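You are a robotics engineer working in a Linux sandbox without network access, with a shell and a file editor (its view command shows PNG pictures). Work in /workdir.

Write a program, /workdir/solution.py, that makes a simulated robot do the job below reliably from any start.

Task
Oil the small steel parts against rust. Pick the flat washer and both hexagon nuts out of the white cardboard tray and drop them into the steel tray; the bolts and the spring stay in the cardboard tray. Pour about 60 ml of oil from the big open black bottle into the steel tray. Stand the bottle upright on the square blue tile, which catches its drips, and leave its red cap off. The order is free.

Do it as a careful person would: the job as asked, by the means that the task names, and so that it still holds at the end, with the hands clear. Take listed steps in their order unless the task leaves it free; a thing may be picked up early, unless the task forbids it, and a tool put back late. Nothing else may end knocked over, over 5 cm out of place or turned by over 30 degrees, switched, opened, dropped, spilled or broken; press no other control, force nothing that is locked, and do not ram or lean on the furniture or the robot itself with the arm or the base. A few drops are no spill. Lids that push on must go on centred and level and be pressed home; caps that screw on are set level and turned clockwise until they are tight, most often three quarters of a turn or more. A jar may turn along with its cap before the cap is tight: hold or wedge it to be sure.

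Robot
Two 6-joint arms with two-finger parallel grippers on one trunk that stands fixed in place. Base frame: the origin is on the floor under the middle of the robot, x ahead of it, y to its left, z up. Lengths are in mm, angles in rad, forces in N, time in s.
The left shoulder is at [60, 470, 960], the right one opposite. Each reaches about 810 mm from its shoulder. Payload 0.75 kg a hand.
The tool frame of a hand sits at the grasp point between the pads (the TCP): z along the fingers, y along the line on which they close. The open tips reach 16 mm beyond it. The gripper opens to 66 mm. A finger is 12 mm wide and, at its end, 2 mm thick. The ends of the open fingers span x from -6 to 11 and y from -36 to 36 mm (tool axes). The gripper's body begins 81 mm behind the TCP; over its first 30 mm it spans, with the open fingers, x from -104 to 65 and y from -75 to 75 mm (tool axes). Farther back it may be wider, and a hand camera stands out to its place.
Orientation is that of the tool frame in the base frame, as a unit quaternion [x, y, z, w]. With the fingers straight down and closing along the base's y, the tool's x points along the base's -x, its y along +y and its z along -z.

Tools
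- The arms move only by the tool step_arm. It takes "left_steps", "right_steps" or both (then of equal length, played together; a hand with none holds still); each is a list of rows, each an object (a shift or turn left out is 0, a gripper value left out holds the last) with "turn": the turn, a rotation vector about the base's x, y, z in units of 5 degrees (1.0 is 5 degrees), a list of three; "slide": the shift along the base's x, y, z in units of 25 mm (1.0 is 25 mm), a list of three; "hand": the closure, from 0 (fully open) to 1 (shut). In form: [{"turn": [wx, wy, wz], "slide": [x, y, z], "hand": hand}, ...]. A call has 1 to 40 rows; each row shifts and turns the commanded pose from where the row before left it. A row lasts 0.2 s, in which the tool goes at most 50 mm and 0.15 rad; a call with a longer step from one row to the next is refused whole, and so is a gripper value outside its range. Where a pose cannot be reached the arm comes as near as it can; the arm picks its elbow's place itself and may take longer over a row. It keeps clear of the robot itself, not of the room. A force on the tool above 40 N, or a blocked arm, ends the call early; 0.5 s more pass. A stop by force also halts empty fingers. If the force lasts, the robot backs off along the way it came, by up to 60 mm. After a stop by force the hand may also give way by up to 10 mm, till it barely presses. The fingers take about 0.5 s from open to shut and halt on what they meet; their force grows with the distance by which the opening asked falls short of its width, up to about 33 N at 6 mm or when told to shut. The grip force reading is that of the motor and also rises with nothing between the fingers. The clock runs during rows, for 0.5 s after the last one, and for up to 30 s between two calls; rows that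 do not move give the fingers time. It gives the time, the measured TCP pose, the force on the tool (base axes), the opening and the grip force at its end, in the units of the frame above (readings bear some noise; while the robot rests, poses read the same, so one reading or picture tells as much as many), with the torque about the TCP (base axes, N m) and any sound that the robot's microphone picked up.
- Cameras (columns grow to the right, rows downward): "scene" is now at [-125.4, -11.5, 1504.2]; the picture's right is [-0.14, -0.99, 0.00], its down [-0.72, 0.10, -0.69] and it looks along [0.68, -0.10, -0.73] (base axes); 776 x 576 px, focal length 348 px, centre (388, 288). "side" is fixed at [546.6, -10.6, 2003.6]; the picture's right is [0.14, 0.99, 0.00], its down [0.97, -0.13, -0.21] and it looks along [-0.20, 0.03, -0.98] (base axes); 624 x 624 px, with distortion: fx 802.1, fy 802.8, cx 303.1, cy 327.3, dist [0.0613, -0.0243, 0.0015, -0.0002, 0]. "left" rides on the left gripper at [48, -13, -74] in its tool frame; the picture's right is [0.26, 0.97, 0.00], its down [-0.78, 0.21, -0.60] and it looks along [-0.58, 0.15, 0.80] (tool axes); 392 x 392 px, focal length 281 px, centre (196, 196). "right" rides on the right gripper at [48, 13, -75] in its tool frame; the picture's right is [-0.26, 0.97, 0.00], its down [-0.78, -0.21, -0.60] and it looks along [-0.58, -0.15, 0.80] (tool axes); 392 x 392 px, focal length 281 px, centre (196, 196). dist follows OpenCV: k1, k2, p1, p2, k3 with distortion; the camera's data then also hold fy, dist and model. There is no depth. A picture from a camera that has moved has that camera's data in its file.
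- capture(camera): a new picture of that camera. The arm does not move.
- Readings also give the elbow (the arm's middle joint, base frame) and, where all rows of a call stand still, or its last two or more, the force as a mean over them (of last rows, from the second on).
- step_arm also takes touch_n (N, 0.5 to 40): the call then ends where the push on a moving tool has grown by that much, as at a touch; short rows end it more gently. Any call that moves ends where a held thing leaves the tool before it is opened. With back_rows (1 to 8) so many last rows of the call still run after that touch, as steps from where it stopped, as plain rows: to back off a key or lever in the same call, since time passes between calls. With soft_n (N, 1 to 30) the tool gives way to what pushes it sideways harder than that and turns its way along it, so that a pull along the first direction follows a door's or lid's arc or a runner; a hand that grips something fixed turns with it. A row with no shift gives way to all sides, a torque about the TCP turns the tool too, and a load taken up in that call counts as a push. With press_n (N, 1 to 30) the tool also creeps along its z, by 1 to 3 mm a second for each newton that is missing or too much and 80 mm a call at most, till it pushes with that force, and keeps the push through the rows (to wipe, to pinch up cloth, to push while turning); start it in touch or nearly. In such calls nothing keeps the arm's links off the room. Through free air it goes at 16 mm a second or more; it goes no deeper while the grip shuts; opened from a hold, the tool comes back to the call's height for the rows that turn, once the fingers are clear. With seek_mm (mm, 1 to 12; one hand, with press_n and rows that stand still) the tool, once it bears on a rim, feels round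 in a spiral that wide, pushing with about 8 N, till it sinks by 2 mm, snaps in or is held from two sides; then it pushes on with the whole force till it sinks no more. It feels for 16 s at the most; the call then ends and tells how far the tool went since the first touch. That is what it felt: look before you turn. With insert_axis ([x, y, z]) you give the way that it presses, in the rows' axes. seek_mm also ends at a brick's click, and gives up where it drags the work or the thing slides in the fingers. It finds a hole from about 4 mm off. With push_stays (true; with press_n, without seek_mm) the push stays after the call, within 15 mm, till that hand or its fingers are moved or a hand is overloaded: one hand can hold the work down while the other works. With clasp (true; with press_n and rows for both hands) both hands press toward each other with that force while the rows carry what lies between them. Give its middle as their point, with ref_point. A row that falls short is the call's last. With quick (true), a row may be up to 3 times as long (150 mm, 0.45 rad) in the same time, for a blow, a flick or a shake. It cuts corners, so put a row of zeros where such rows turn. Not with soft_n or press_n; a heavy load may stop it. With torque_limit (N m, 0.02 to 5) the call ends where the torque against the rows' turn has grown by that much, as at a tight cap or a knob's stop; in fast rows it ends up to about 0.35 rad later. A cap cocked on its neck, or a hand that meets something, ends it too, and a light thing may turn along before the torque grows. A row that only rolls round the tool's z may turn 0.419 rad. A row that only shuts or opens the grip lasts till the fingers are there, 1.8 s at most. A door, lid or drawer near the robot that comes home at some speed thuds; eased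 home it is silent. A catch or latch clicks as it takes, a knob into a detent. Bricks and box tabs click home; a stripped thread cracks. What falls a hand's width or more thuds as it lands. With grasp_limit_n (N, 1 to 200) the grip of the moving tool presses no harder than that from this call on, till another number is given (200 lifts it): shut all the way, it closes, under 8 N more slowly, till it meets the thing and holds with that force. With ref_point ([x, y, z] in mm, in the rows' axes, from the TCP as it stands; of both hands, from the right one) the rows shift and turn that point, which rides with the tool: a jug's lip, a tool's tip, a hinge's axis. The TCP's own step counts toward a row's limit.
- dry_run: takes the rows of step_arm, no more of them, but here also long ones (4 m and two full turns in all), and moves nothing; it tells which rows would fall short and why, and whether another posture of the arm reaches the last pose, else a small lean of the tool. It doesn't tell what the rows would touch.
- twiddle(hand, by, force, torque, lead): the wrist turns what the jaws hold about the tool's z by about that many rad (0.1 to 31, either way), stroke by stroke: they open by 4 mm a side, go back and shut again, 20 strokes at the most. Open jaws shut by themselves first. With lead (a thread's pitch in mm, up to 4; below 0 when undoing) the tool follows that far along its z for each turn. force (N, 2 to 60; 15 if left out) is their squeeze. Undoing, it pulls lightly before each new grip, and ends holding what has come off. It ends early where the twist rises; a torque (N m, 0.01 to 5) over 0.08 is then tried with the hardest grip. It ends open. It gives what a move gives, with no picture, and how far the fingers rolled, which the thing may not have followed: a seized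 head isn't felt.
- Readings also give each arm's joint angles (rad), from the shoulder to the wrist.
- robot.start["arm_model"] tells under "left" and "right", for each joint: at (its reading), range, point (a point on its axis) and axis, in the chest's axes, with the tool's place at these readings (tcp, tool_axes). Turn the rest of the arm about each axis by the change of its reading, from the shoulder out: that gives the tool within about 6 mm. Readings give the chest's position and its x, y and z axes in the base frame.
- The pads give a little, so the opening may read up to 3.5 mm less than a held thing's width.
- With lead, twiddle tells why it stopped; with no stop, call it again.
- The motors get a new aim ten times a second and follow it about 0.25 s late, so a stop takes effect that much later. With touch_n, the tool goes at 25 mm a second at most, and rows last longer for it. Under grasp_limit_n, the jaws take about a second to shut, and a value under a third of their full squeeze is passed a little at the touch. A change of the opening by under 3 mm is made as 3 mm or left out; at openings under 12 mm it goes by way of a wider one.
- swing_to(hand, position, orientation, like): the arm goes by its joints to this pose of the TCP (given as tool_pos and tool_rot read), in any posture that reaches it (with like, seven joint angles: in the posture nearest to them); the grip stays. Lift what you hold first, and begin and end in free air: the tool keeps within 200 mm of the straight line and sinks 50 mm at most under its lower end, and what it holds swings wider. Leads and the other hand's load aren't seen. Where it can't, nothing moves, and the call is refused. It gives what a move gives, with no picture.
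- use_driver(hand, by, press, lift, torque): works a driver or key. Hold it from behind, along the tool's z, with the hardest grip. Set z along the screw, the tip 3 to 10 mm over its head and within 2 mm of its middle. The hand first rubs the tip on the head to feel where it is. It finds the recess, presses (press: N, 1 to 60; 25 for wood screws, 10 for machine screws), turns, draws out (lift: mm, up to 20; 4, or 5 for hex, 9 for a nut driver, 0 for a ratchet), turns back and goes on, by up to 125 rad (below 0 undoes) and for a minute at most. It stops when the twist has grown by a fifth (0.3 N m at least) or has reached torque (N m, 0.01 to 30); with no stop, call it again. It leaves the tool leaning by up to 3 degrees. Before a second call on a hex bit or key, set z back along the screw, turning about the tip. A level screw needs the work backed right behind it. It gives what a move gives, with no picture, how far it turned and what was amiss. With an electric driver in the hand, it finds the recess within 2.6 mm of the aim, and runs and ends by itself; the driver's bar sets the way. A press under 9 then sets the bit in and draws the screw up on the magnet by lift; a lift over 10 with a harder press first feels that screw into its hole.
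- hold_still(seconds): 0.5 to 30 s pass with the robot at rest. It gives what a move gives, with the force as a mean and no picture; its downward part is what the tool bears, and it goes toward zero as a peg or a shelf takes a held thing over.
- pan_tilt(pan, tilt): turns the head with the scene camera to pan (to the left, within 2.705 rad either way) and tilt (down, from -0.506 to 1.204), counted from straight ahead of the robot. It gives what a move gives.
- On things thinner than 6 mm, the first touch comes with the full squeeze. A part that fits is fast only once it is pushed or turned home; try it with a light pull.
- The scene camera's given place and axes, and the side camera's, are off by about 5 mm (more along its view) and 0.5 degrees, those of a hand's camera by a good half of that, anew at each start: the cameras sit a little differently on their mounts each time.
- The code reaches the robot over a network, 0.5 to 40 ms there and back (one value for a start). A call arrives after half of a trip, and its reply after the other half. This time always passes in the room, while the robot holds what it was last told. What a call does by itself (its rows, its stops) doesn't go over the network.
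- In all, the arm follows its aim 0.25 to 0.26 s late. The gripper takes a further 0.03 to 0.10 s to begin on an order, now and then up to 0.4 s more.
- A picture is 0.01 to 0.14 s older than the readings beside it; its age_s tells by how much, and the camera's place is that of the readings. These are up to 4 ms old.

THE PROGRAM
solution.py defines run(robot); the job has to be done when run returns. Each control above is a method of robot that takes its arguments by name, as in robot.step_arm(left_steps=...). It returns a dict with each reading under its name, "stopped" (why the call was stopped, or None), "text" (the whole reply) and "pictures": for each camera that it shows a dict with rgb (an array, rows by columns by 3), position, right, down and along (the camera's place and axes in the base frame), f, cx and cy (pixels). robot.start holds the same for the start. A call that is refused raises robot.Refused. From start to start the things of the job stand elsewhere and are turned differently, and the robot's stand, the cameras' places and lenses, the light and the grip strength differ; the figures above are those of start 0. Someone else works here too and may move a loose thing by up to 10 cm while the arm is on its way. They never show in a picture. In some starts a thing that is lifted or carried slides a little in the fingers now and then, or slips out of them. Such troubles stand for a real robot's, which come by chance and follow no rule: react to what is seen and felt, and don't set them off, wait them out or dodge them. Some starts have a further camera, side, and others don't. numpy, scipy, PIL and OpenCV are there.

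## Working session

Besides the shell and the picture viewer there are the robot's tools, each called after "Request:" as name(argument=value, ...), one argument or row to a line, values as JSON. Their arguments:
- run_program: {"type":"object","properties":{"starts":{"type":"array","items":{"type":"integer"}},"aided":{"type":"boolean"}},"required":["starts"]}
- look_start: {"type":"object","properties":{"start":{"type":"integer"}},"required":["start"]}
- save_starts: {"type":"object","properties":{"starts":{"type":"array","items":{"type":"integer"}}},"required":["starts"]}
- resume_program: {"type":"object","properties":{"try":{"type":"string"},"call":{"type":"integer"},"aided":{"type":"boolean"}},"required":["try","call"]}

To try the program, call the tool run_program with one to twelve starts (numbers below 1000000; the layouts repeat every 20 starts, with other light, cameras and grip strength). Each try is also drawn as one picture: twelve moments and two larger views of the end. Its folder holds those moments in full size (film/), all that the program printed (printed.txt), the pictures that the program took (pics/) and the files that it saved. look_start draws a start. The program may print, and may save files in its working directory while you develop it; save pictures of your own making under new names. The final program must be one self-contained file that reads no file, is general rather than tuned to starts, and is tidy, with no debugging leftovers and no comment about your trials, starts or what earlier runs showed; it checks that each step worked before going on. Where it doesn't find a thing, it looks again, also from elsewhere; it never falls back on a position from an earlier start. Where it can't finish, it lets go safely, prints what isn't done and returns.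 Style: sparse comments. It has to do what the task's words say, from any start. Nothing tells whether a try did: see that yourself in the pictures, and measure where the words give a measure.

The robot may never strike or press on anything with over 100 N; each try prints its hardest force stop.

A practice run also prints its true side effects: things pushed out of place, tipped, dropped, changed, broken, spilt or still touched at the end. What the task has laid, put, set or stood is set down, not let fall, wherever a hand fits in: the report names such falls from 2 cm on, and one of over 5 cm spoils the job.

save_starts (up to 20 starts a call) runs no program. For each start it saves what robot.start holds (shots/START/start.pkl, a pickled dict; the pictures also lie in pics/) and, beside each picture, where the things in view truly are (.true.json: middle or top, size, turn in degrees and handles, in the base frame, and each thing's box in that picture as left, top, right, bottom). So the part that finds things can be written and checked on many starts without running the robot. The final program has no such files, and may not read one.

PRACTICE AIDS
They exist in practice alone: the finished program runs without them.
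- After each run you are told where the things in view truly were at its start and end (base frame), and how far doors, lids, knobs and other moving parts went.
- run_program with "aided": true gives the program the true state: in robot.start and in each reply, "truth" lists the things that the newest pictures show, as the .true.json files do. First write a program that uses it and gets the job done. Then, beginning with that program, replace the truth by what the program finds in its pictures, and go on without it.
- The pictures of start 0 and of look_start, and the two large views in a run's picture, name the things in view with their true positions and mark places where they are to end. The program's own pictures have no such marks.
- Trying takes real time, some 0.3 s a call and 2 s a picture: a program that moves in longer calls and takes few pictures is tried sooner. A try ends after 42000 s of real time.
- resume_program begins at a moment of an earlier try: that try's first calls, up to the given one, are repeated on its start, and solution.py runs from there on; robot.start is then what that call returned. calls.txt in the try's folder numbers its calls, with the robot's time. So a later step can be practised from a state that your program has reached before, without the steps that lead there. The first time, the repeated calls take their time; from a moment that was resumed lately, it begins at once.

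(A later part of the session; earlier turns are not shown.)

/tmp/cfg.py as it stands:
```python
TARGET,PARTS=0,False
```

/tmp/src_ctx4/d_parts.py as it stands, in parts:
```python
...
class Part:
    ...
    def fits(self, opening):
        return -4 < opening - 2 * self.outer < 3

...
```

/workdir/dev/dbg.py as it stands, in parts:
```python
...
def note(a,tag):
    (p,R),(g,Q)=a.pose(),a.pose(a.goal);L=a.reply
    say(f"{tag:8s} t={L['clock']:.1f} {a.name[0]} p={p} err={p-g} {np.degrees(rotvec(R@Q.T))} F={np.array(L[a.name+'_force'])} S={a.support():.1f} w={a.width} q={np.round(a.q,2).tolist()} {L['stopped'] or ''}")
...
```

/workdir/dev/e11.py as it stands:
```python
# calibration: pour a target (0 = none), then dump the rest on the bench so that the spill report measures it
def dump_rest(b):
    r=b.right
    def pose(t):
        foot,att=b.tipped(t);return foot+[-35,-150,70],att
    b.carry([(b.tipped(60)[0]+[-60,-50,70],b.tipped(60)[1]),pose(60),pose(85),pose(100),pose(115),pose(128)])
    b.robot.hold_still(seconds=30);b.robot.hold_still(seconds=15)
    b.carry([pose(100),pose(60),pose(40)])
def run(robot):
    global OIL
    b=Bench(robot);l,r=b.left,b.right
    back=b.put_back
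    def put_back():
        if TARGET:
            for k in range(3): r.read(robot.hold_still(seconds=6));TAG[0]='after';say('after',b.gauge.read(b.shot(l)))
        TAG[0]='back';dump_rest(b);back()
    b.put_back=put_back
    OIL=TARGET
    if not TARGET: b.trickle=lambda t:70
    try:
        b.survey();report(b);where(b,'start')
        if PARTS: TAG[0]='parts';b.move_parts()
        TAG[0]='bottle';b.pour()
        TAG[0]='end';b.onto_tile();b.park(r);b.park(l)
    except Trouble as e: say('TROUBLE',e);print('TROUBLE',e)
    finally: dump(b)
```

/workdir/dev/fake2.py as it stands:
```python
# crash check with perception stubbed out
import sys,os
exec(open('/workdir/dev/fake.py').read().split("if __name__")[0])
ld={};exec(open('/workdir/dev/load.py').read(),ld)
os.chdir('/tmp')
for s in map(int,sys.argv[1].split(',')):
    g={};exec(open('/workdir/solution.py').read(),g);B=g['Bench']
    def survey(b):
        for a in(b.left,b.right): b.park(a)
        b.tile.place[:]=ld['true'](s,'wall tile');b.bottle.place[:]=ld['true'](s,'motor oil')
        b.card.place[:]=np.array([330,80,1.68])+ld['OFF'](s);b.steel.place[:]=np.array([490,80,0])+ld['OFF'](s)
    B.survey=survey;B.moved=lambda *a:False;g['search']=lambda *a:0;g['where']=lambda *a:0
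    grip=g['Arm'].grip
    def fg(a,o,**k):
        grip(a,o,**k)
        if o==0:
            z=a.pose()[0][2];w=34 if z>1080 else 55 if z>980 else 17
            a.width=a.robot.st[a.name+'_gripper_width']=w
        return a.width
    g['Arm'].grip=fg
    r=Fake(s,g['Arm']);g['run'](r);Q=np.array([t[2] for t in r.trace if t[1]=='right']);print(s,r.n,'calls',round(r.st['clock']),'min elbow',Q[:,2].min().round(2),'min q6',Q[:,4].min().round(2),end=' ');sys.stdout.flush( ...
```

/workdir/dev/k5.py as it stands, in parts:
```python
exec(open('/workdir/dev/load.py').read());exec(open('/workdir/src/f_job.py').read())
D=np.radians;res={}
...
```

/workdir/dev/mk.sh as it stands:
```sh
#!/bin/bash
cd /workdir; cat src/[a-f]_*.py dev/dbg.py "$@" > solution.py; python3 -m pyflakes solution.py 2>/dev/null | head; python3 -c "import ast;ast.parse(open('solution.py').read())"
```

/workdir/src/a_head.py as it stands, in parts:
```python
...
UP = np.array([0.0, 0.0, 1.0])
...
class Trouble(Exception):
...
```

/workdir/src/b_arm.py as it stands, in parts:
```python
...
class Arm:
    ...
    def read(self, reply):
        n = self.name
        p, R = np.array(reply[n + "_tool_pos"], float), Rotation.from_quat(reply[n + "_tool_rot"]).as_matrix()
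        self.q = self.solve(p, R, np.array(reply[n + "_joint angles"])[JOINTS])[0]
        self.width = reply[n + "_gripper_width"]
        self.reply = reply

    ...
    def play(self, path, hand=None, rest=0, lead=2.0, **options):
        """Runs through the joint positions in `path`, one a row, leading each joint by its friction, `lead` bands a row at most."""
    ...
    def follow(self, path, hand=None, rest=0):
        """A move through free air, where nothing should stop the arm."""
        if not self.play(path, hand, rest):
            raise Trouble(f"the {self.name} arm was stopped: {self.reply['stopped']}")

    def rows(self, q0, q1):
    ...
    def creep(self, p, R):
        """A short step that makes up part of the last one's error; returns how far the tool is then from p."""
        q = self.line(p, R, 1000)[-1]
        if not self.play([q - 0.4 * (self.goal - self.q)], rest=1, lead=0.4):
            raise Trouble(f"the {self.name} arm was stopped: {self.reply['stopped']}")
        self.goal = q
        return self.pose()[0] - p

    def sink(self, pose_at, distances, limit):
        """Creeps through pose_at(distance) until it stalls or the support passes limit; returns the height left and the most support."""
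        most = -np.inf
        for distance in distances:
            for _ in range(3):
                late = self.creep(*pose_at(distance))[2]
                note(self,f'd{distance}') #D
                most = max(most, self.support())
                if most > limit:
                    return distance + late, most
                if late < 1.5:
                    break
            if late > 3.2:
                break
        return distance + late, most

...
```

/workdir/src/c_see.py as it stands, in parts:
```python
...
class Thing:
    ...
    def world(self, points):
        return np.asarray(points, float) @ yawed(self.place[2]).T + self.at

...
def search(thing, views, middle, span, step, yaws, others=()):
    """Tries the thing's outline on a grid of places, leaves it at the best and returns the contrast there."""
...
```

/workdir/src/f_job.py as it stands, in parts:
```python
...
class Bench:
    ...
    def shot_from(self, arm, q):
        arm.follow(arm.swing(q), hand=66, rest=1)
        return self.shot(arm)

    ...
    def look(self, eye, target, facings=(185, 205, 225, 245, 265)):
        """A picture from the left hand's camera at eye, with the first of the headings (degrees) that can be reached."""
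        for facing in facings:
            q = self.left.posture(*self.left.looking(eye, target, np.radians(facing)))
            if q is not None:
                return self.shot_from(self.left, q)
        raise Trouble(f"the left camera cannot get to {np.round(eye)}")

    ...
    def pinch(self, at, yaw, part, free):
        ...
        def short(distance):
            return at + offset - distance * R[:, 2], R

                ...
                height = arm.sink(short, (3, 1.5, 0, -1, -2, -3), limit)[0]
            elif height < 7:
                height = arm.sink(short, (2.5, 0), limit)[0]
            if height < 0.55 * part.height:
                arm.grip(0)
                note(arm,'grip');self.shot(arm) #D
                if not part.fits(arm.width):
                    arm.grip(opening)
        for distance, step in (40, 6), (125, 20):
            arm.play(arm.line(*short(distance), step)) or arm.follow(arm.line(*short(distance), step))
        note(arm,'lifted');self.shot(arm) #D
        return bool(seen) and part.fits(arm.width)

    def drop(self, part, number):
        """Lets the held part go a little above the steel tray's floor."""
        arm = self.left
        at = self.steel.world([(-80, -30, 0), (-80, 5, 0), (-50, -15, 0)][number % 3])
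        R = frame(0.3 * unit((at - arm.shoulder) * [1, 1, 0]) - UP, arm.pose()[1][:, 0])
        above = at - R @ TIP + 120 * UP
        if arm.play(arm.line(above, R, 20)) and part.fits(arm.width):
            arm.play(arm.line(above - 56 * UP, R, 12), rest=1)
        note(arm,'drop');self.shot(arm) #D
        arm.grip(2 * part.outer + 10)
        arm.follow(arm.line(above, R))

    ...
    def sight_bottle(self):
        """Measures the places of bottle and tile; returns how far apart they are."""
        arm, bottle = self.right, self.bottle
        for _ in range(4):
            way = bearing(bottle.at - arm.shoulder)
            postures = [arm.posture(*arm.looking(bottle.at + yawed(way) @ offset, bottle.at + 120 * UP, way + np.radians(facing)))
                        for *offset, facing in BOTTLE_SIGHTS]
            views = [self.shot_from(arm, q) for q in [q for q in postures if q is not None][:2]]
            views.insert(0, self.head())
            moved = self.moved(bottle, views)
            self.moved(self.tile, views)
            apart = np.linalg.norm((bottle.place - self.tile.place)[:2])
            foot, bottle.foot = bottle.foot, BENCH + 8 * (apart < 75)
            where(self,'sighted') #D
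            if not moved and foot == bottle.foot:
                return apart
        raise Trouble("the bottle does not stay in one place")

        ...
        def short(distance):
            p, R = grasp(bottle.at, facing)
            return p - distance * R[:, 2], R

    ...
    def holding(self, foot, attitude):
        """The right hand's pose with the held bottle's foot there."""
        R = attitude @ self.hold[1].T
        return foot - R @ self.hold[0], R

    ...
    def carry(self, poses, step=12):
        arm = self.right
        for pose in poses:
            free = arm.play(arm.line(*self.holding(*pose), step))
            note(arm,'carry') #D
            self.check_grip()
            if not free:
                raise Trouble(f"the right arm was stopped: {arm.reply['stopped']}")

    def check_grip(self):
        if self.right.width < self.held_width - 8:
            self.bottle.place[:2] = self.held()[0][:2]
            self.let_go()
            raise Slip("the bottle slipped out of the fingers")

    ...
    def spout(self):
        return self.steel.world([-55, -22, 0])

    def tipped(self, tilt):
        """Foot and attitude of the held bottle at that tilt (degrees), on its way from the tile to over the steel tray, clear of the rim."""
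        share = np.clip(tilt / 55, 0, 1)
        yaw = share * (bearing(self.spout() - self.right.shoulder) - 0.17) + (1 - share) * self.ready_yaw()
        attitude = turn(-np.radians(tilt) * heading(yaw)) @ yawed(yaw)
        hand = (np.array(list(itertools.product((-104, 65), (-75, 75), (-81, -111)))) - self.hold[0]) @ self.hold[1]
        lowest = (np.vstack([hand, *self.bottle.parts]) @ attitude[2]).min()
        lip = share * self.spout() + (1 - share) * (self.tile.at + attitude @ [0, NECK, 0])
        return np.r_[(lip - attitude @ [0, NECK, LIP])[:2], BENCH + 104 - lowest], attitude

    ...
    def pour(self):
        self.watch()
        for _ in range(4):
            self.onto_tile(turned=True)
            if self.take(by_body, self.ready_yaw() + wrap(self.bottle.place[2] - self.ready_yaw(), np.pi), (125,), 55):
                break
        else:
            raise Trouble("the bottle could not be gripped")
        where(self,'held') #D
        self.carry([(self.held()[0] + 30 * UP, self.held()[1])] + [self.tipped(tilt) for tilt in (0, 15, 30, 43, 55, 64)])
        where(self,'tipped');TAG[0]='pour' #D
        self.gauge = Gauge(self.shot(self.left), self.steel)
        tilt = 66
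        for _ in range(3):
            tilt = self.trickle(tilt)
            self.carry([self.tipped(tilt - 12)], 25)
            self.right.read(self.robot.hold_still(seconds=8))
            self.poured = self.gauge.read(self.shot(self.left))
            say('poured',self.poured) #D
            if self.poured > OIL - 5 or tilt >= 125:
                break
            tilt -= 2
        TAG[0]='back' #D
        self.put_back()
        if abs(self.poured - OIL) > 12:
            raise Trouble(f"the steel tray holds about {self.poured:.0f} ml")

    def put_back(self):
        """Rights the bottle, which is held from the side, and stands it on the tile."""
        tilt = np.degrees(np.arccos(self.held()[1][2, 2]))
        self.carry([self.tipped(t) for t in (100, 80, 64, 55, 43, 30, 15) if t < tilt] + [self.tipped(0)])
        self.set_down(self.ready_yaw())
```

```bash
cd /workdir; grep -v '^d[0-9-]' runs/017_start0/out.txt | cut -c1-200 | tail -32; for s in 3 7 14; do echo; grep -E 'TRUE|moved|grip' runs/017_start$s/out.txt | cut -c1-130; done
```

```text
moved? oil bottle 0.299 0.299 [-3.6  1.5] -3.6 [-3.4  1.3]
pre      t=107.0 r p=[ 461.  -155.3 1196.8] err=[ 1.7 -0.9  1. ] [ 0.1  0.1 -0.1] F=[15.1 10.4 11.3] S=12.6 w=66.1 q=[0.65, -0.02, 1.4, 0.07, 0.81, -0.09] 
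moved? oil bottle 0.266 0.265 [ 3.  -0.6] 0.8 [ 2.6 -0.9]
pre      t=111.4 r p=[ 504.4 -113.5 1149.8] err=[-2.   1.6 -0.8] [ 0.3  0.  -0.1] F=[-14.1 -11.1  -8.3] S=-13.0 w=66.1 q=[0.67, 0.17, 1.32, 0.07, 0.7, -0.08] 
moved? oil bottle 0.232 0.225 [ 0.6 -0.8] -2.3 [-4.4  9.1]
grip     t=121.2 r p=[ 539.6  -88.9 1122.4] err=[2.5 0.9 1.9] [ 0.4 -0.5 -0.1] F=[-4.6 -3.7  2.3] S=-0.1 w=35.4 q=[0.66, 0.32, 1.2, 0.07, 0.66, -0.09] 
carry    t=122.4 r p=[ 538.3  -86.6 1139.2] err=[-0.7  1.5 -9.2] [-0.8  0.5 -0.1] F=[-19.5 -15.6 -15.8] S=-19.2 w=33.6 q=[0.67, 0.34, 1.11, 0.05, 0.75, -0.07] 
carry    t=123.5 r p=[ 507.7  -85.3 1145.6] err=[-1.2  2.8 -2.8] [-0.2  0.4  0.5] F=[20.6 16.9  6.7] S=10.6 w=33.6 q=[0.71, 0.24, 1.23, 0.02, 0.71, -0.03] 
carry    t=125.6 r p=[ 441.3 -128.1 1151.4] err=[ 0.4 -2.3  3. ] [ 0.  -0.  -0.1] F=[14.4 13.3  4.7] S=8.2 w=33.6 q=[0.75, -0.03, 1.58, -0.04, 0.63, 0.04] 
carry    t=127.8 r p=[ 363.8 -125.  1150. ] err=[0.1 0.9 1.6] [ 0.2 -0.1  0.1] F=[12.2 13.   2. ] S=7.3 w=33.6 q=[0.89, -0.21, 1.77, -0.14, 0.61, 0.18] 
carry    t=128.5 r p=[ 362.1 -126.3 1148.6] err=[-1.6 -0.5  0.1] [-0.  -0.1 -0. ] F=[12.9 13.3  3.5] S=8.2 w=33.6 q=[0.9, -0.21, 1.78, -0.15, 0.61, 0.19] 
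moved? blue tile 0.364 0.364 [-2.1 -0.6] -0.3 [-2.1 -0.4]
moved? oil bottle 0.211 0.21 [-0.8 -2.7] 3.3 [-0.9 -2.7]
moved? blue tile 0.323 0.323 [ 2.1 -0.8] 0.0 [ 2.1 -0.9]
TRUE sighted bottle-tile [ -2.   0. 115.] yaw 39.0 tilt 0 | est [-1.3 -0.1] 37.0
moved? oil bottle 0.328 0.326 [1.1 0.8] -1.5 [1.3 0.6]
pre      t=168.0 r p=[ 286.2 -190.5 1107.9] err=[ 4.8 -2.3  4.7] [ 0.5 -1.  -1.1] F=[-1.7  0.8  7.2] S=6.3 w=66.1 q=[1.1, -0.5, 2.17, -0.62, 0.65, 0.79] 
moved? oil bottle 0.251 0.25 [-0.6  0. ] 2.8 [-1.3 -0.4]
grip     t=182.1 r p=[ 361.8 -128.7 1029. ] err=[1.1 0.  1. ] [ 0.1 -0.4 -0.3] F=[ -6.8 -10.1   0.1] S=-6.7 w=55.4 q=[0.96, -0.12, 2.1, -0.78, 0.33, 0.94] 
TRUE held bottle-tile [ -1.  -1. 116.] yaw 39.0 tilt 0 | est [-0.7  0.2] 37.0
carry    t=183.3 r p=[ 358.1 -126.4 1049.5] err=[-3.7  2.3 -9.4] [-0.8  1.9  1.2] F=[  0.7   2.2 -14.5] S=-12.7 w=55.4 q=[0.96, -0.15, 2.03, -0.54, 0.41, 0.69] 
carry    t=185.0 r p=[ 358.1 -127.  1121.4] err=[-3.8  1.2 -3.5] [0.1 0.7 1.2] F=[  1.2  -0.5 -15.6] S=-14.6 w=55.4 q=[0.99, -0.19, 1.85, -0.49, 0.63, 0.64] 
carry    t=186.9 r p=[ 411.5  -91.9 1128. ] err=[-0.3 -2.8  0.7] [-0.1  0.3 -0. ] F=[ -7.8 -16.4 -11.8] S=-16.2 w=55.4 q=[0.99, 0.03, 1.59, -0.66, 0.73, 0.52] 
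carry    t=188.9 r p=[ 461.4  -46.2 1115.9] err=[-1.   0.  -6.2] [0.  0.4 0. ] F=[-10.6 -19.7 -11.4] S=-16.4 w=55.4 q=[1.0, 0.27, 1.34, -0.82, 0.77, 0.4] 
carry    t=190.6 r p=[ 504.8   -6.9 1110. ] err=[-0.4 -2.4 -1.5] [0.4 1.  0.1] F=[-13.3 -22.8 -11. ] S=-15.2 w=55.4 q=[1.0, 0.5, 1.05, -0.91, 0.82, 0.24] 
carry    t=192.1 r p=[ 542.8   33.2 1090.9] err=[ 0.3 -5.2 -6.4] [-0.5  0.6 -0.6] F=[-17.7 -31.3 -11.6] S=-13.9 w=55.4 q=[1.01, 0.78, 0.68, -1.01, 0.87, 0.05] 
carry    t=193.4 r p=[ 547.3   33.  1094.5] err=[ 1.  -1.5 10.2] [ 1.2 -0.6 -0.3] F=[13.4 22.   1.5] S=3.1 w=55.4 q=[1.02, 0.79, 0.73, -1.2, 0.84, 0.11] 
TRUE tipped bottle-tile [183. 162. 181.] yaw 45.0 tilt 63 | est [-0.7  0.2] 37.0
carry    t=194.4 r p=[ 543.6   38.2 1076.1] err=[ -0.4   1.2 -17. ] [-1.2  0.9  0.5] F=[-17.1 -27.  -10.1] S=-13.5 w=55.4 q=[1.01, 0.8, 0.72, -1.07, 0.84, 0.07] 
poured 0.0
carry    t=204.1 r p=[ 541.2   37.1 1070.4] err=[0. 0. 0.] [0. 0. 0.] F=[-17.1 -26.5  -8.9] S=-12.6 w=55.4 q=[1.02, 0.8, 0.73, -1.07, 0.86, 0.07] stopped in row 4 (right hand): the force on the tool p
TROUBLE the right arm was stopped: stopped in row 4 (right hand): the force on the tool passed its limit at 40 N (the readings are from after the stop); the commanded pose is now the measured one

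TRUE start bottle-tile [165.  92. 107.] yaw 108.0 tilt 0 | est [164.9  92.6] 108.5
moved? steel tray 0.214 0.217 [-0.8  0.6] 0.0 [-0.8  0.3]
moved? oil bottle 0.242 0.242 [-0.6 -1.1] -0.5 [-0.7 -1. ]
moved? blue tile 0.327 0.327 [-1.4 -0.6] -0.8 [-1.2 -0.5]
TRUE sighted bottle-tile [165.  92. 107.] yaw 108.0 tilt 0 | est [165.7  92.1] 108.0
moved? oil bottle 0.33 0.33 [-3.5  2.1] 0.8 [-3.6  2.1]
moved? oil bottle 0.291 0.291 [4.1 0. ] -2.8 [ 3.8 -0. ]
moved? oil bottle 0.302 0.301 [0. 0.] -0.3 [ 0.2 -0. ]
grip     t=120.7 r p=[ 506.5 -106.8 1123.3] err=[0.7 2.5 2.8] [ 0.3 -0.5 -0. ] F=[-14.   -6.3  -4.2] S=-7.2 w=32.6 q=[0.47, 0.32, 
moved? blue tile 0.358 0.358 [-2.7  2. ] 0.5 [-2.6  1.9]
moved? oil bottle 0.207 0.205 [-2.1  2.1] -5.3 [-2.1  2.2]
moved? blue tile 0.303 0.302 [ 2.9 -2. ] 0.3 [ 2.8 -2.3]
TRUE sighted bottle-tile [ -3.   4. 115.] yaw 23.0 tilt 0 | est [-2.4  4.5] 23.6
moved? oil bottle 0.329 0.329 [0.6 2. ] -1.0 [0.6 1.5]
moved? oil bottle 0.252 0.253 [ 0.  -0.6] 0.3 [ 0.  -0.5]
grip     t=186.3 r p=[ 337.4 -194.5 1028.3] err=[1.1 0.8 0.3] [-0.2 -0.3  0.2] F=[ -7.4 -10.5  -0.5] S=-7.5 w=55.4 q=[1.0, -0.29, 
TRUE held bottle-tile [ -3.   5. 116.] yaw 23.0 tilt 0 | est [-1.4  6.4] 23.6
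TRUE tipped bottle-tile [157. 189. 169.] yaw 45.0 tilt 64 | est [-1.4  6.4] 23.6
moved? blue tile 0.362 0.362 [-2.1  1.4] -0.3 [-2.3  1.5]
moved? oil bottle 0.201 0.203 [0.3 1.4] -1.0 [0.5 1.3]
moved? blue tile 0.317 0.316 [ 2.1 -1.4] 0.3 [ 1.9 -1.3]
TRUE sighted bottle-tile [  0.   2. 115.] yaw 29.0 tilt 0 | est [-0.5  4. ] 27.9

TRUE start bottle-tile [225. -37. 107.] yaw 113.0 tilt 0 | est [225.2 -36.3] 113.6
moved? steel tray 0.204 0.202 [-0.8  0. ] -0.3 [-1.  -0.1]
moved? oil bottle 0.199 0.199 [-0.6 -0.8] -0.5 [ 0.1 -1.1]
moved? blue tile 0.299 0.299 [-0.6 -0.8] -1.3 [-0.7 -0.7]
TRUE sighted bottle-tile [225. -37. 107.] yaw 113.0 tilt 0 | est [225.2 -36.3] 113.1
moved? oil bottle 0.343 0.342 [0.6 0.8] 1.3 [0.7 0.7]
moved? oil bottle 0.291 0.291 [0. 0.] -1.3 [ 0.1 -0.1]
moved? oil bottle 0.278 0.277 [0. 0.] 1.3 [ 0.1 -0.1]
grip     t=124.3 r p=[ 559.3 -185.1 1119.7] err=[ 1.3  0.1 -0.8] [-0.1 -0.2 -0.2] F=[9.5 1.7 8.8] S=10.6 w=37.1 q=[0.3, 0.36, 1.15
moved? blue tile 0.364 0.365 [-2.9  2.7] 1.8 [-2.6  2.3]
moved? oil bottle 0.217 0.216 [-2.9 -0.6] -8.4 [-3.  -0.3]
moved? blue tile 0.291 0.29 [ 2.7 -2.7] -0.5 [ 2.3 -2.2]
TRUE sighted bottle-tile [ -4.   3. 116.] yaw 27.0 tilt 0 | est [-3.   2.8] 26.5
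moved? oil bottle 0.338 0.342 [-0.6  3.2] -1.3 [-0.2  2.5]
moved? oil bottle 0.256 0.255 [ 1.7 -2.7] 1.5 [ 2.1 -2.5]
grip     t=192.3 r p=[ 328.7 -143.8 1027.6] err=[ 0.9  1.  -0.4] [ 0.1 -0.2 -0.1] F=[ -3.6 -11.1   0.3] S=-6.2 w=55.4 q=[1.12, -0.
TRUE held bottle-tile [ -3.   4. 116.] yaw 27.0 tilt 0 | est [-1.9  3.4] 26.5
TRUE tipped bottle-tile [176. 138. 168.] yaw 45.0 tilt 64 | est [-1.9  3.4] 26.5
moved? blue tile 0.352 0.352 [-2.1  2.1] 0.0 [-2.4  2.4]
moved? oil bottle 0.196 0.196 [-0.8  0. ] -1.8 [-0.8 -0.1]
moved? blue tile 0.293 0.293 [ 2.1 -2. ] 0.0 [ 1.8 -1.8]
TRUE sighted bottle-tile [ -2.   4. 115.] yaw 36.0 tilt 0 | est [-0.8  2.9] 33.1

TRUE start bottle-tile [228.  79. 107.] yaw 13.0 tilt 0 | est [228.9  80. ] 12.7
moved? steel tray 0.209 0.212 [-2.2  0.6] 0.0 [-2.1  0.3]
moved? oil bottle 0.211 0.211 [0.8 0. ] -0.5 [ 1.5 -0.2]
moved? blue tile 0.34 0.343 [-2.3  1.4] -0.8 [-3.2  1.6]
TRUE sighted bottle-tile [228.  79. 107.] yaw 13.0 tilt 0 | est [232.1  78.6] 12.2
moved? oil bottle 0.339 0.339 [-2.8  1.5] -2.0 [-2.6  1.7]
moved? oil bottle 0.287 0.287 [2.8 0. ] 0.8 [3.1 0.4]
moved? oil bottle 0.245 0.247 [0.3 0. ] -1.5 [ 2.3 -0.4]
grip     t=122.1 r p=[ 570.8 -181.8 1125.2] err=[1.9 0.9 4.7] [ 0.1 -1.   0.2] F=[-2.1 -2.3  1.7] S=1.7 w=31.3 q=[0.51, 0.22, 1.34
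moved? blue tile 0.364 0.364 [-1.5  0. ] 0.5 [-1.8  0. ]
moved? oil bottle 0.219 0.218 [-3.5 -4.3] -5.1 [-3.7 -4.7]
moved? blue tile 0.288 0.289 [ 2.9 -0.6] 0.5 [ 2.8 -0.3]
TRUE sighted bottle-tile [ -7.  -1. 115.] yaw 17.0 tilt 0 | est [-5.5 -1.8] 17.0
moved? oil bottle 0.348 0.348 [-1.1  3.2] 2.0 [-1.2  3.1]
moved? oil bottle 0.247 0.249 [ 2.1 -0.9] -0.3 [ 1.9 -1.2]
grip     t=187.6 r p=[ 330.4 -264.2 1026.6] err=[-0.3 -0.8 -1.4] [-0.5 -0.1  0.2] F=[ -5.8 -10.3   0.1] S=-5.9 w=55.1 q=[0.92, -0.
TRUE held bottle-tile [ -6.  -1. 116.] yaw 17.0 tilt 0 | est [-4.5 -0.5] 17.0
TRUE tipped bottle-tile [155. 252. 168.] yaw 45.0 tilt 63 | est [-4.5 -0.5] 17.0
moved? blue tile 0.373 0.373 [-2.9  0.6] -0.5 [-3.1  0.4]
moved? oil bottle 0.21 0.21 [ 2.1 -0.6] -0.3 [ 2.1 -0.5]
moved? blue tile 0.291 0.29 [ 2.9 -0.8] 0.5 [ 2.9 -0.8]
TRUE sighted bottle-tile [ -1.   3. 115.] yaw 22.0 tilt 0 | est [0.1 1.1] 21.6
```

View /workdir/runs/017_start0/film.png

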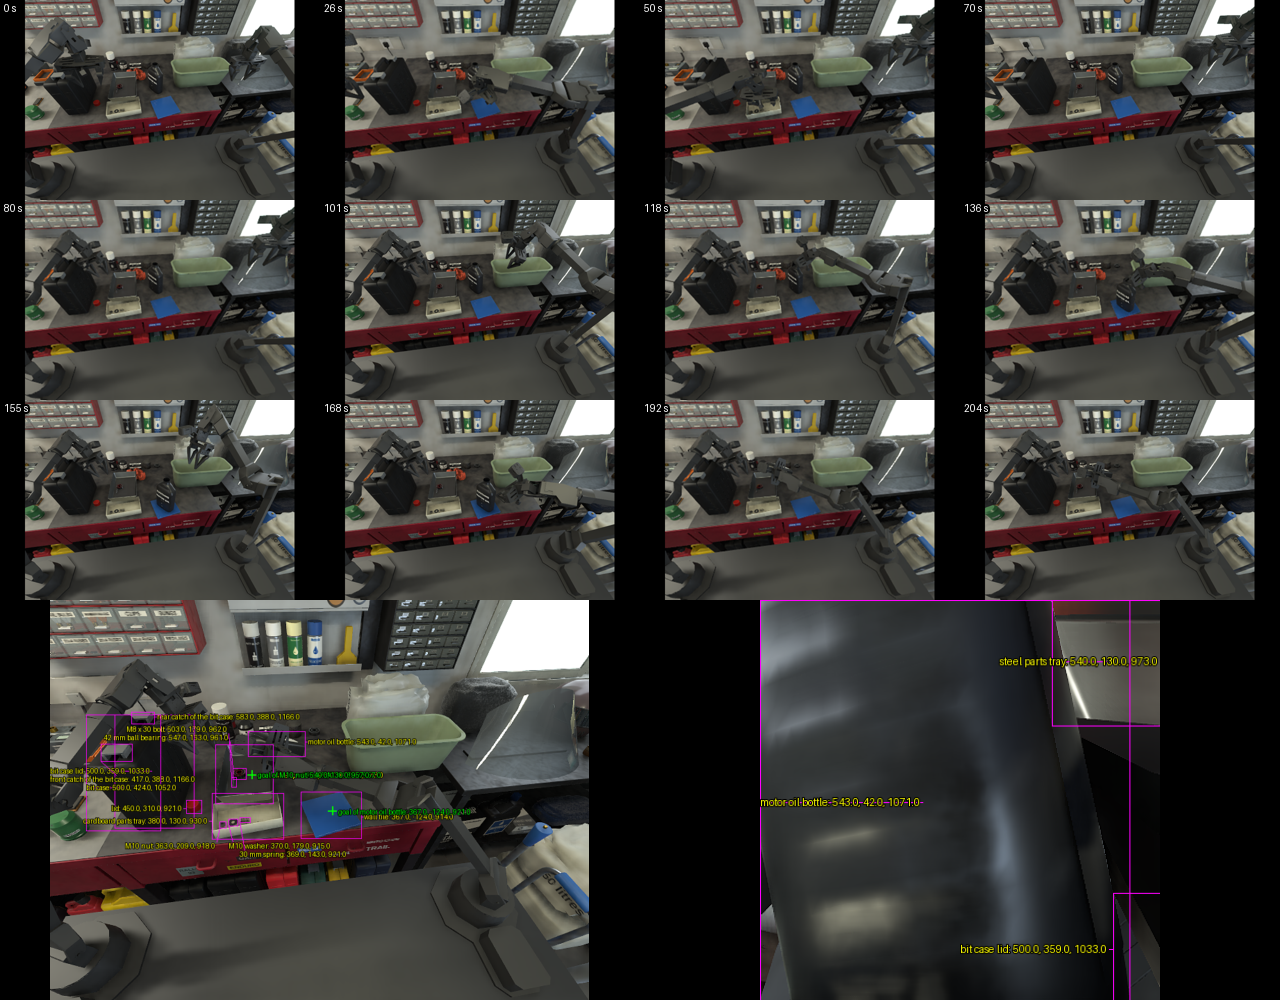

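```bash
cd /workdir && cat > dev/u5.py <<'EOF'
import re,glob,sys,numpy as np
for f in sorted(sum((glob.glob(f'/workdir/runs/{a}/out.txt') for a in sys.argv[1:]),[])):
    R={'l':[],'r':[]}
    for line in open(f):
        m=re.search(r't=\S+ ([lr]) p=.*F=\[(.*?)\] S=.*q=\[(.*?)\]',line)
        if m:
            F=np.linalg.norm(np.array(m[2].split(),float));q=eval(m[3]);R[m[1]].append((F*np.sin(q[2]/2),F,q[2]))
    print(f.split('/')[-2],*[f"{k}: F*sin max {max(v)[0]:.1f} (F {max(v)[1]:.0f} at {max(v)[2]}), min elbow {min(x[2] for x in v)} Fmax {max(x[1] for x in v):.0f} |" for k,v in R.items() if v])
EOF
python3 dev/u5.py '01[1-7]*'
```

```text
011_start0
011_start3
011_start4
011_start8
012_start0
012_start3
013_start0
013_start3
014_start0
015_start1
015_start3
015_start5
015_start6
016_start0 l: F*sin max 4.4 (F 9 at 1.06), min elbow 1.06 Fmax 9 | r: F*sin max 14.9 (F 19 at 1.84), min elbow 0.78 Fmax 24 |
016_start2 l: F*sin max 12.1 (F 23 at 1.11), min elbow 1.11 Fmax 23 | r: F*sin max 12.9 (F 17 at 1.74), min elbow 1.32 Fmax 17 |
016_start3 r: F*sin max 12.8 (F 33 at 0.79), min elbow 0.61 Fmax 34 |
017_start0 r: F*sin max 15.9 (F 27 at 1.23), min elbow 0.68 Fmax 38 |
017_start14 r: F*sin max 16.5 (F 18 at 2.43), min elbow 1.24 Fmax 24 |
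017_start3 r: F*sin max 17.4 (F 19 at 2.31), min elbow 1.1 Fmax 25 |
017_start7 r: F*sin max 18.5 (F 26 at 1.57), min elbow 1.05 Fmax 27 |
```

```bash
cd /workdir && python3 - <<'EOF'
def sub(f,old,new):
    s=open(f).read();assert s.count(old)==1,(f,old,s.count(old));open(f,'w').write(s.replace(old,new))
f='/workdir/src/b_arm.py'
sub(f,'''        """A move through free air, where nothing should stop the arm."""
        if not self.play(path, hand, rest):
            raise Trouble(f"the {self.name} arm was stopped: {self.reply['stopped']}")
''','''        """A move through free air. It ends where a held thing is lost, and goes on where friction sets off the force stop."""
        width = self.width
        for _ in range(4):
            if self.play(path, hand, rest) or (hand is None and self.width < width - 4):
                return
            note(self,'STOP') #D
            path = path[np.abs(np.array(path) - self.q).sum(1).argmin():]
        raise Trouble(f"the {self.name} arm was stopped: {self.reply['stopped']}")
''')
sub(f,'''        if not self.play([q - 0.4 * (self.goal - self.q)], rest=1, lead=0.4):
            raise Trouble(f"the {self.name} arm was stopped: {self.reply['stopped']}")
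        self.goal = q
''','''        if self.play([q - 0.4 * (self.goal - self.q)], rest=1, lead=0.4):
            self.goal = q
''')
sub(f,"                if most > limit:\n","                if most > limit or self.reply[\"stopped\"]:\n")
f='/workdir/src/f_job.py'
sub(f,'''        for distance, step in (40, 6), (125, 20):
            arm.play(arm.line(*short(distance), step)) or arm.follow(arm.line(*short(distance), step))
''','''        arm.follow(arm.line(*short(40), 6))
        arm.follow(arm.line(*short(125), 20))
''')
sub(f,'''        if arm.play(arm.line(above, R, 20)) and part.fits(arm.width):
            arm.play(arm.line(above - 56 * UP, R, 12), rest=1)
''','''        arm.follow(arm.line(above, R, 20))
        if part.fits(arm.width):
            arm.follow(arm.line(above - 56 * UP, R, 12), rest=1)
''')
sub(f,'''            free = arm.play(arm.line(*self.holding(*pose), step))
            note(arm,'carry') #D
            self.check_grip()
            if not free:
                raise Trouble(f"the right arm was stopped: {arm.reply['stopped']}")
''','''            arm.follow(arm.line(*self.holding(*pose), step))
            note(arm,'carry') #D
            self.check_grip()
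''')
sub(f,"self.steel.world([-55, -22, 0])","self.steel.world([-80, -44, 0])")
sub(f,"share = np.clip(tilt / 55, 0, 1)","share = np.clip(tilt / 68, 0, 1)")
sub(f,"(0, 15, 30, 43, 55, 64)])","(0, 17, 34, 48, 60, 68)])")
sub(f,"        tilt = 66\n","        tilt = 70\n")
sub(f,"(100, 80, 64, 55, 43, 30, 15) if","(100, 80, 68, 60, 48, 34, 17) if")
s=open('/workdir/dev/fake2.py').read()
s=s.replace("    grip=g['Arm'].grip","""    EL=[];fol=g['Arm'].follow
    def ff(a,path,*x,**k):
        EL.append((round(float(min(q[2] for q in path)),2),a.name[0],sys._getframe(1).f_code.co_name,sys._getframe(2).f_code.co_name,sys._getframe(3).f_code.co_name));return fol(a,path,*x,**k)
    g['Arm'].follow=ff
    def pic(b,aside):
        k=len([e for e in EL if e[2]=='drop'])//3
        for al in(-45,45): at=b.card.at+al*g['heading'](b.card.place[2]%np.pi);v=b.look(at+[-35,0,240],at+[-10,0,0])
        return [(1,np.array(p)+ld['OFF'](s),-1.48,part,v) for p,part in(((297,51,914),g['NUT']),((313,159,914),g['NUT']),((320,129,914),g['WASHER']))][k:]
    B.parts_in_card=pic;g['clutter']=lambda *a:(lambda p:np.full(len(p),9.));g['Part'].fits=lambda *a:True
    g['spot']=lambda part,v,tray,half,floor,least=.5:[] if least<.4 else [(1,np.array(p)+ld['OFF'](s),0) for p in((297,51,914),(313,159,914),(320,129,914))]
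    grip=g['Arm'].grip""").replace("sys.stdout.flush()","print(sorted(set(e for e in EL if e[0]<1.0))[:9]);sys.stdout.flush()").replace(" || echo","")
open('/workdir/dev/fake2.py','w').write(s)
EOF
echo "TARGET,PARTS=0,True" > /tmp/cfg.py;dev/mk.sh dev/e11.py /tmp/cfg.py; python3 dev/fake2.py 0,1,4,5,12,13,16,19
```

```text
0 178 calls 268 min elbow 1.02 min q6 0.39 [(0.76, 'l', 'shot_from', 'look', 'pic'), (0.77, 'l', 'shot_from', 'look', 'watch'), (0.81, 'l', 'park', 'run', '<module>'), (0.81, 'l', 'shot_from', 'look', 'pic'), (0.87, 'l', 'shot_from', 'look', 'parts_in_steel'), (0.89, 'l', 'drop', 'move_parts', 'run'), (0.89, 'l', 'shot_from', 'look', 'move_parts'), (0.9, 'l', 'pinch', 'move_parts', 'run'), (0.91, 'l', 'drop', 'move_parts', 'run')]
1 172 calls 268 min elbow 0.73 min q6 0.41 [(0.73, 'r', 'shot_from', 'sight_bottle', 'onto_tile'), (0.74, 'l', 'shot_from', 'look', 'pic'), (0.79, 'l', 'shot_from', 'look', 'pic'), (0.8, 'r', 'shot_from', 'sight_bottle', 'onto_tile'), (0.81, 'l', 'pinch', 'move_parts', 'run'), (0.85, 'l', 'drop', 'move_parts', 'run'), (0.89, 'l', 'pinch', 'move_parts', 'run'), (0.91, 'l', 'drop', 'move_parts', 'run'), (0.94, 'l', 'shot_from', 'look', 'watch')]
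4 172 calls 268 min elbow 1.01 min q6 0.41 [(0.74, 'l', 'park', 'survey', 'run')]
5 177 calls 266 min elbow 0.93 min q6 0.4 [(0.94, 'r', 'shot_from', 'sight_bottle', 'onto_tile'), (0.97, 'r', 'park', 'run', '<module>'), (0.99, 'r', 'take', 'pour', 'run')]
12 173 calls 274 min elbow 0.97 min q6 0.47 [(0.73, 'l', 'shot_from', 'look', 'pic'), (0.79, 'l', 'shot_from', 'look', 'pic'), (0.81, 'l', 'park', 'survey', 'run'), (0.81, 'l', 'pinch', 'move_parts', 'run'), (0.85, 'l', 'drop', 'move_parts', 'run'), (0.89, 'l', 'pinch', 'move_parts', 'run'), (0.91, 'l', 'drop', 'move_parts', 'run'), (0.94, 'l', 'shot_from', 'look', 'watch'), (0.96, 'l', 'drop', 'move_parts', 'run')]
13 173 calls 272 min elbow 1.01 min q6 0.41 [(0.71, 'l', 'park', 'survey', 'run'), (0.73, 'l', 'shot_from', 'look', 'pic'), (0.79, 'l', 'shot_from', 'look', 'pic'), (0.81, 'l', 'pinch', 'move_parts', 'run'), (0.85, 'l', 'drop', 'move_parts', 'run'), (0.89, 'l', 'pinch', 'move_parts', 'run'), (0.91, 'l', 'drop', 'move_parts', 'run'), (0.94, 'l', 'shot_from', 'look', 'watch'), (0.96, 'l', 'drop', 'move_parts', 'run')]
16 173 calls 268 min elbow 0.66 min q6 0.45 [(0.67, 'r', 'shot_from', 'sight_bottle', 'onto_tile'), (0.73, 'l', 'shot_from', 'look', 'pic'), (0.73, 'r', 'shot_from', 'sight_bottle', 'onto_tile'), (0.79, 'l', 'shot_from', 'look', 'pic'), (0.81, 'l', 'pinch', 'move_parts', 'run'), (0.84, 'l', 'drop', 'move_parts', 'run'), (0.89, 'l', 'pinch', 'move_parts', 'run'), (0.91, 'l', 'drop', 'move_parts', 'run'), (0.94, 'l', 'shot_from', 'look', 'watch')]
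19 173 calls 273 min elbow 0.48 min q6 0.44 [(0.48, 'r', 'shot_from', 'sight_bottle', 'onto_tile'), (0.54, 'r', 'shot_from', 'sight_bottle', 'onto_tile'), (0.73, 'l', 'shot_from', 'look', 'pic'), (0.79, 'l', 'shot_from', 'look', 'pic'), (0.81, 'l', 'pinch', 'move_parts', 'run'), (0.85, 'l', 'drop', 'move_parts', 'run'), (0.89, 'l', 'pinch', 'move_parts', 'run'), (0.91, 'l', 'drop', 'move_parts', 'run'), (0.94, 'l', 'shot_from', 'look', 'watch')]
```

```bash
cd /workdir && python3 - <<'EOF'
def sub(f,old,new):
    s=open(f).read();assert s.count(old)==1,(f,old,s.count(old));open(f,'w').write(s.replace(old,new))
f='/workdir/src/f_job.py'
sub(f,'''            views = [self.shot_from(arm, q) for q in [q for q in postures if q is not None][:2]]
''','''            postures = sorted((q for q in postures if q is not None), key=lambda q: q[2] < 0.95)
            views = [self.shot_from(arm, q) for q in postures[:2]]
''')
EOF
dev/mk.sh dev/e11.py /tmp/cfg.py; python3 dev/fake2.py 1,12,19 | cut -c1-200
```

```text
1 172 calls 269 min elbow 1.01 min q6 0.41 [(0.74, 'l', 'shot_from', 'look', 'pic'), (0.79, 'l', 'shot_from', 'look', 'pic'), (0.81, 'l', 'pinch', 'move_parts', 'run'), (0.85, 'l', 'drop', 'move_parts
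12 173 calls 274 min elbow 0.97 min q6 0.47 [(0.73, 'l', 'shot_from', 'look', 'pic'), (0.79, 'l', 'shot_from', 'look', 'pic'), (0.81, 'l', 'park', 'survey', 'run'), (0.81, 'l', 'pinch', 'move_parts', 
19 173 calls 274 min elbow 1.16 min q6 0.44 [(0.73, 'l', 'shot_from', 'look', 'pic'), (0.79, 'l', 'shot_from', 'look', 'pic'), (0.81, 'l', 'pinch', 'move_parts', 'run'), (0.85, 'l', 'drop', 'move_part
```

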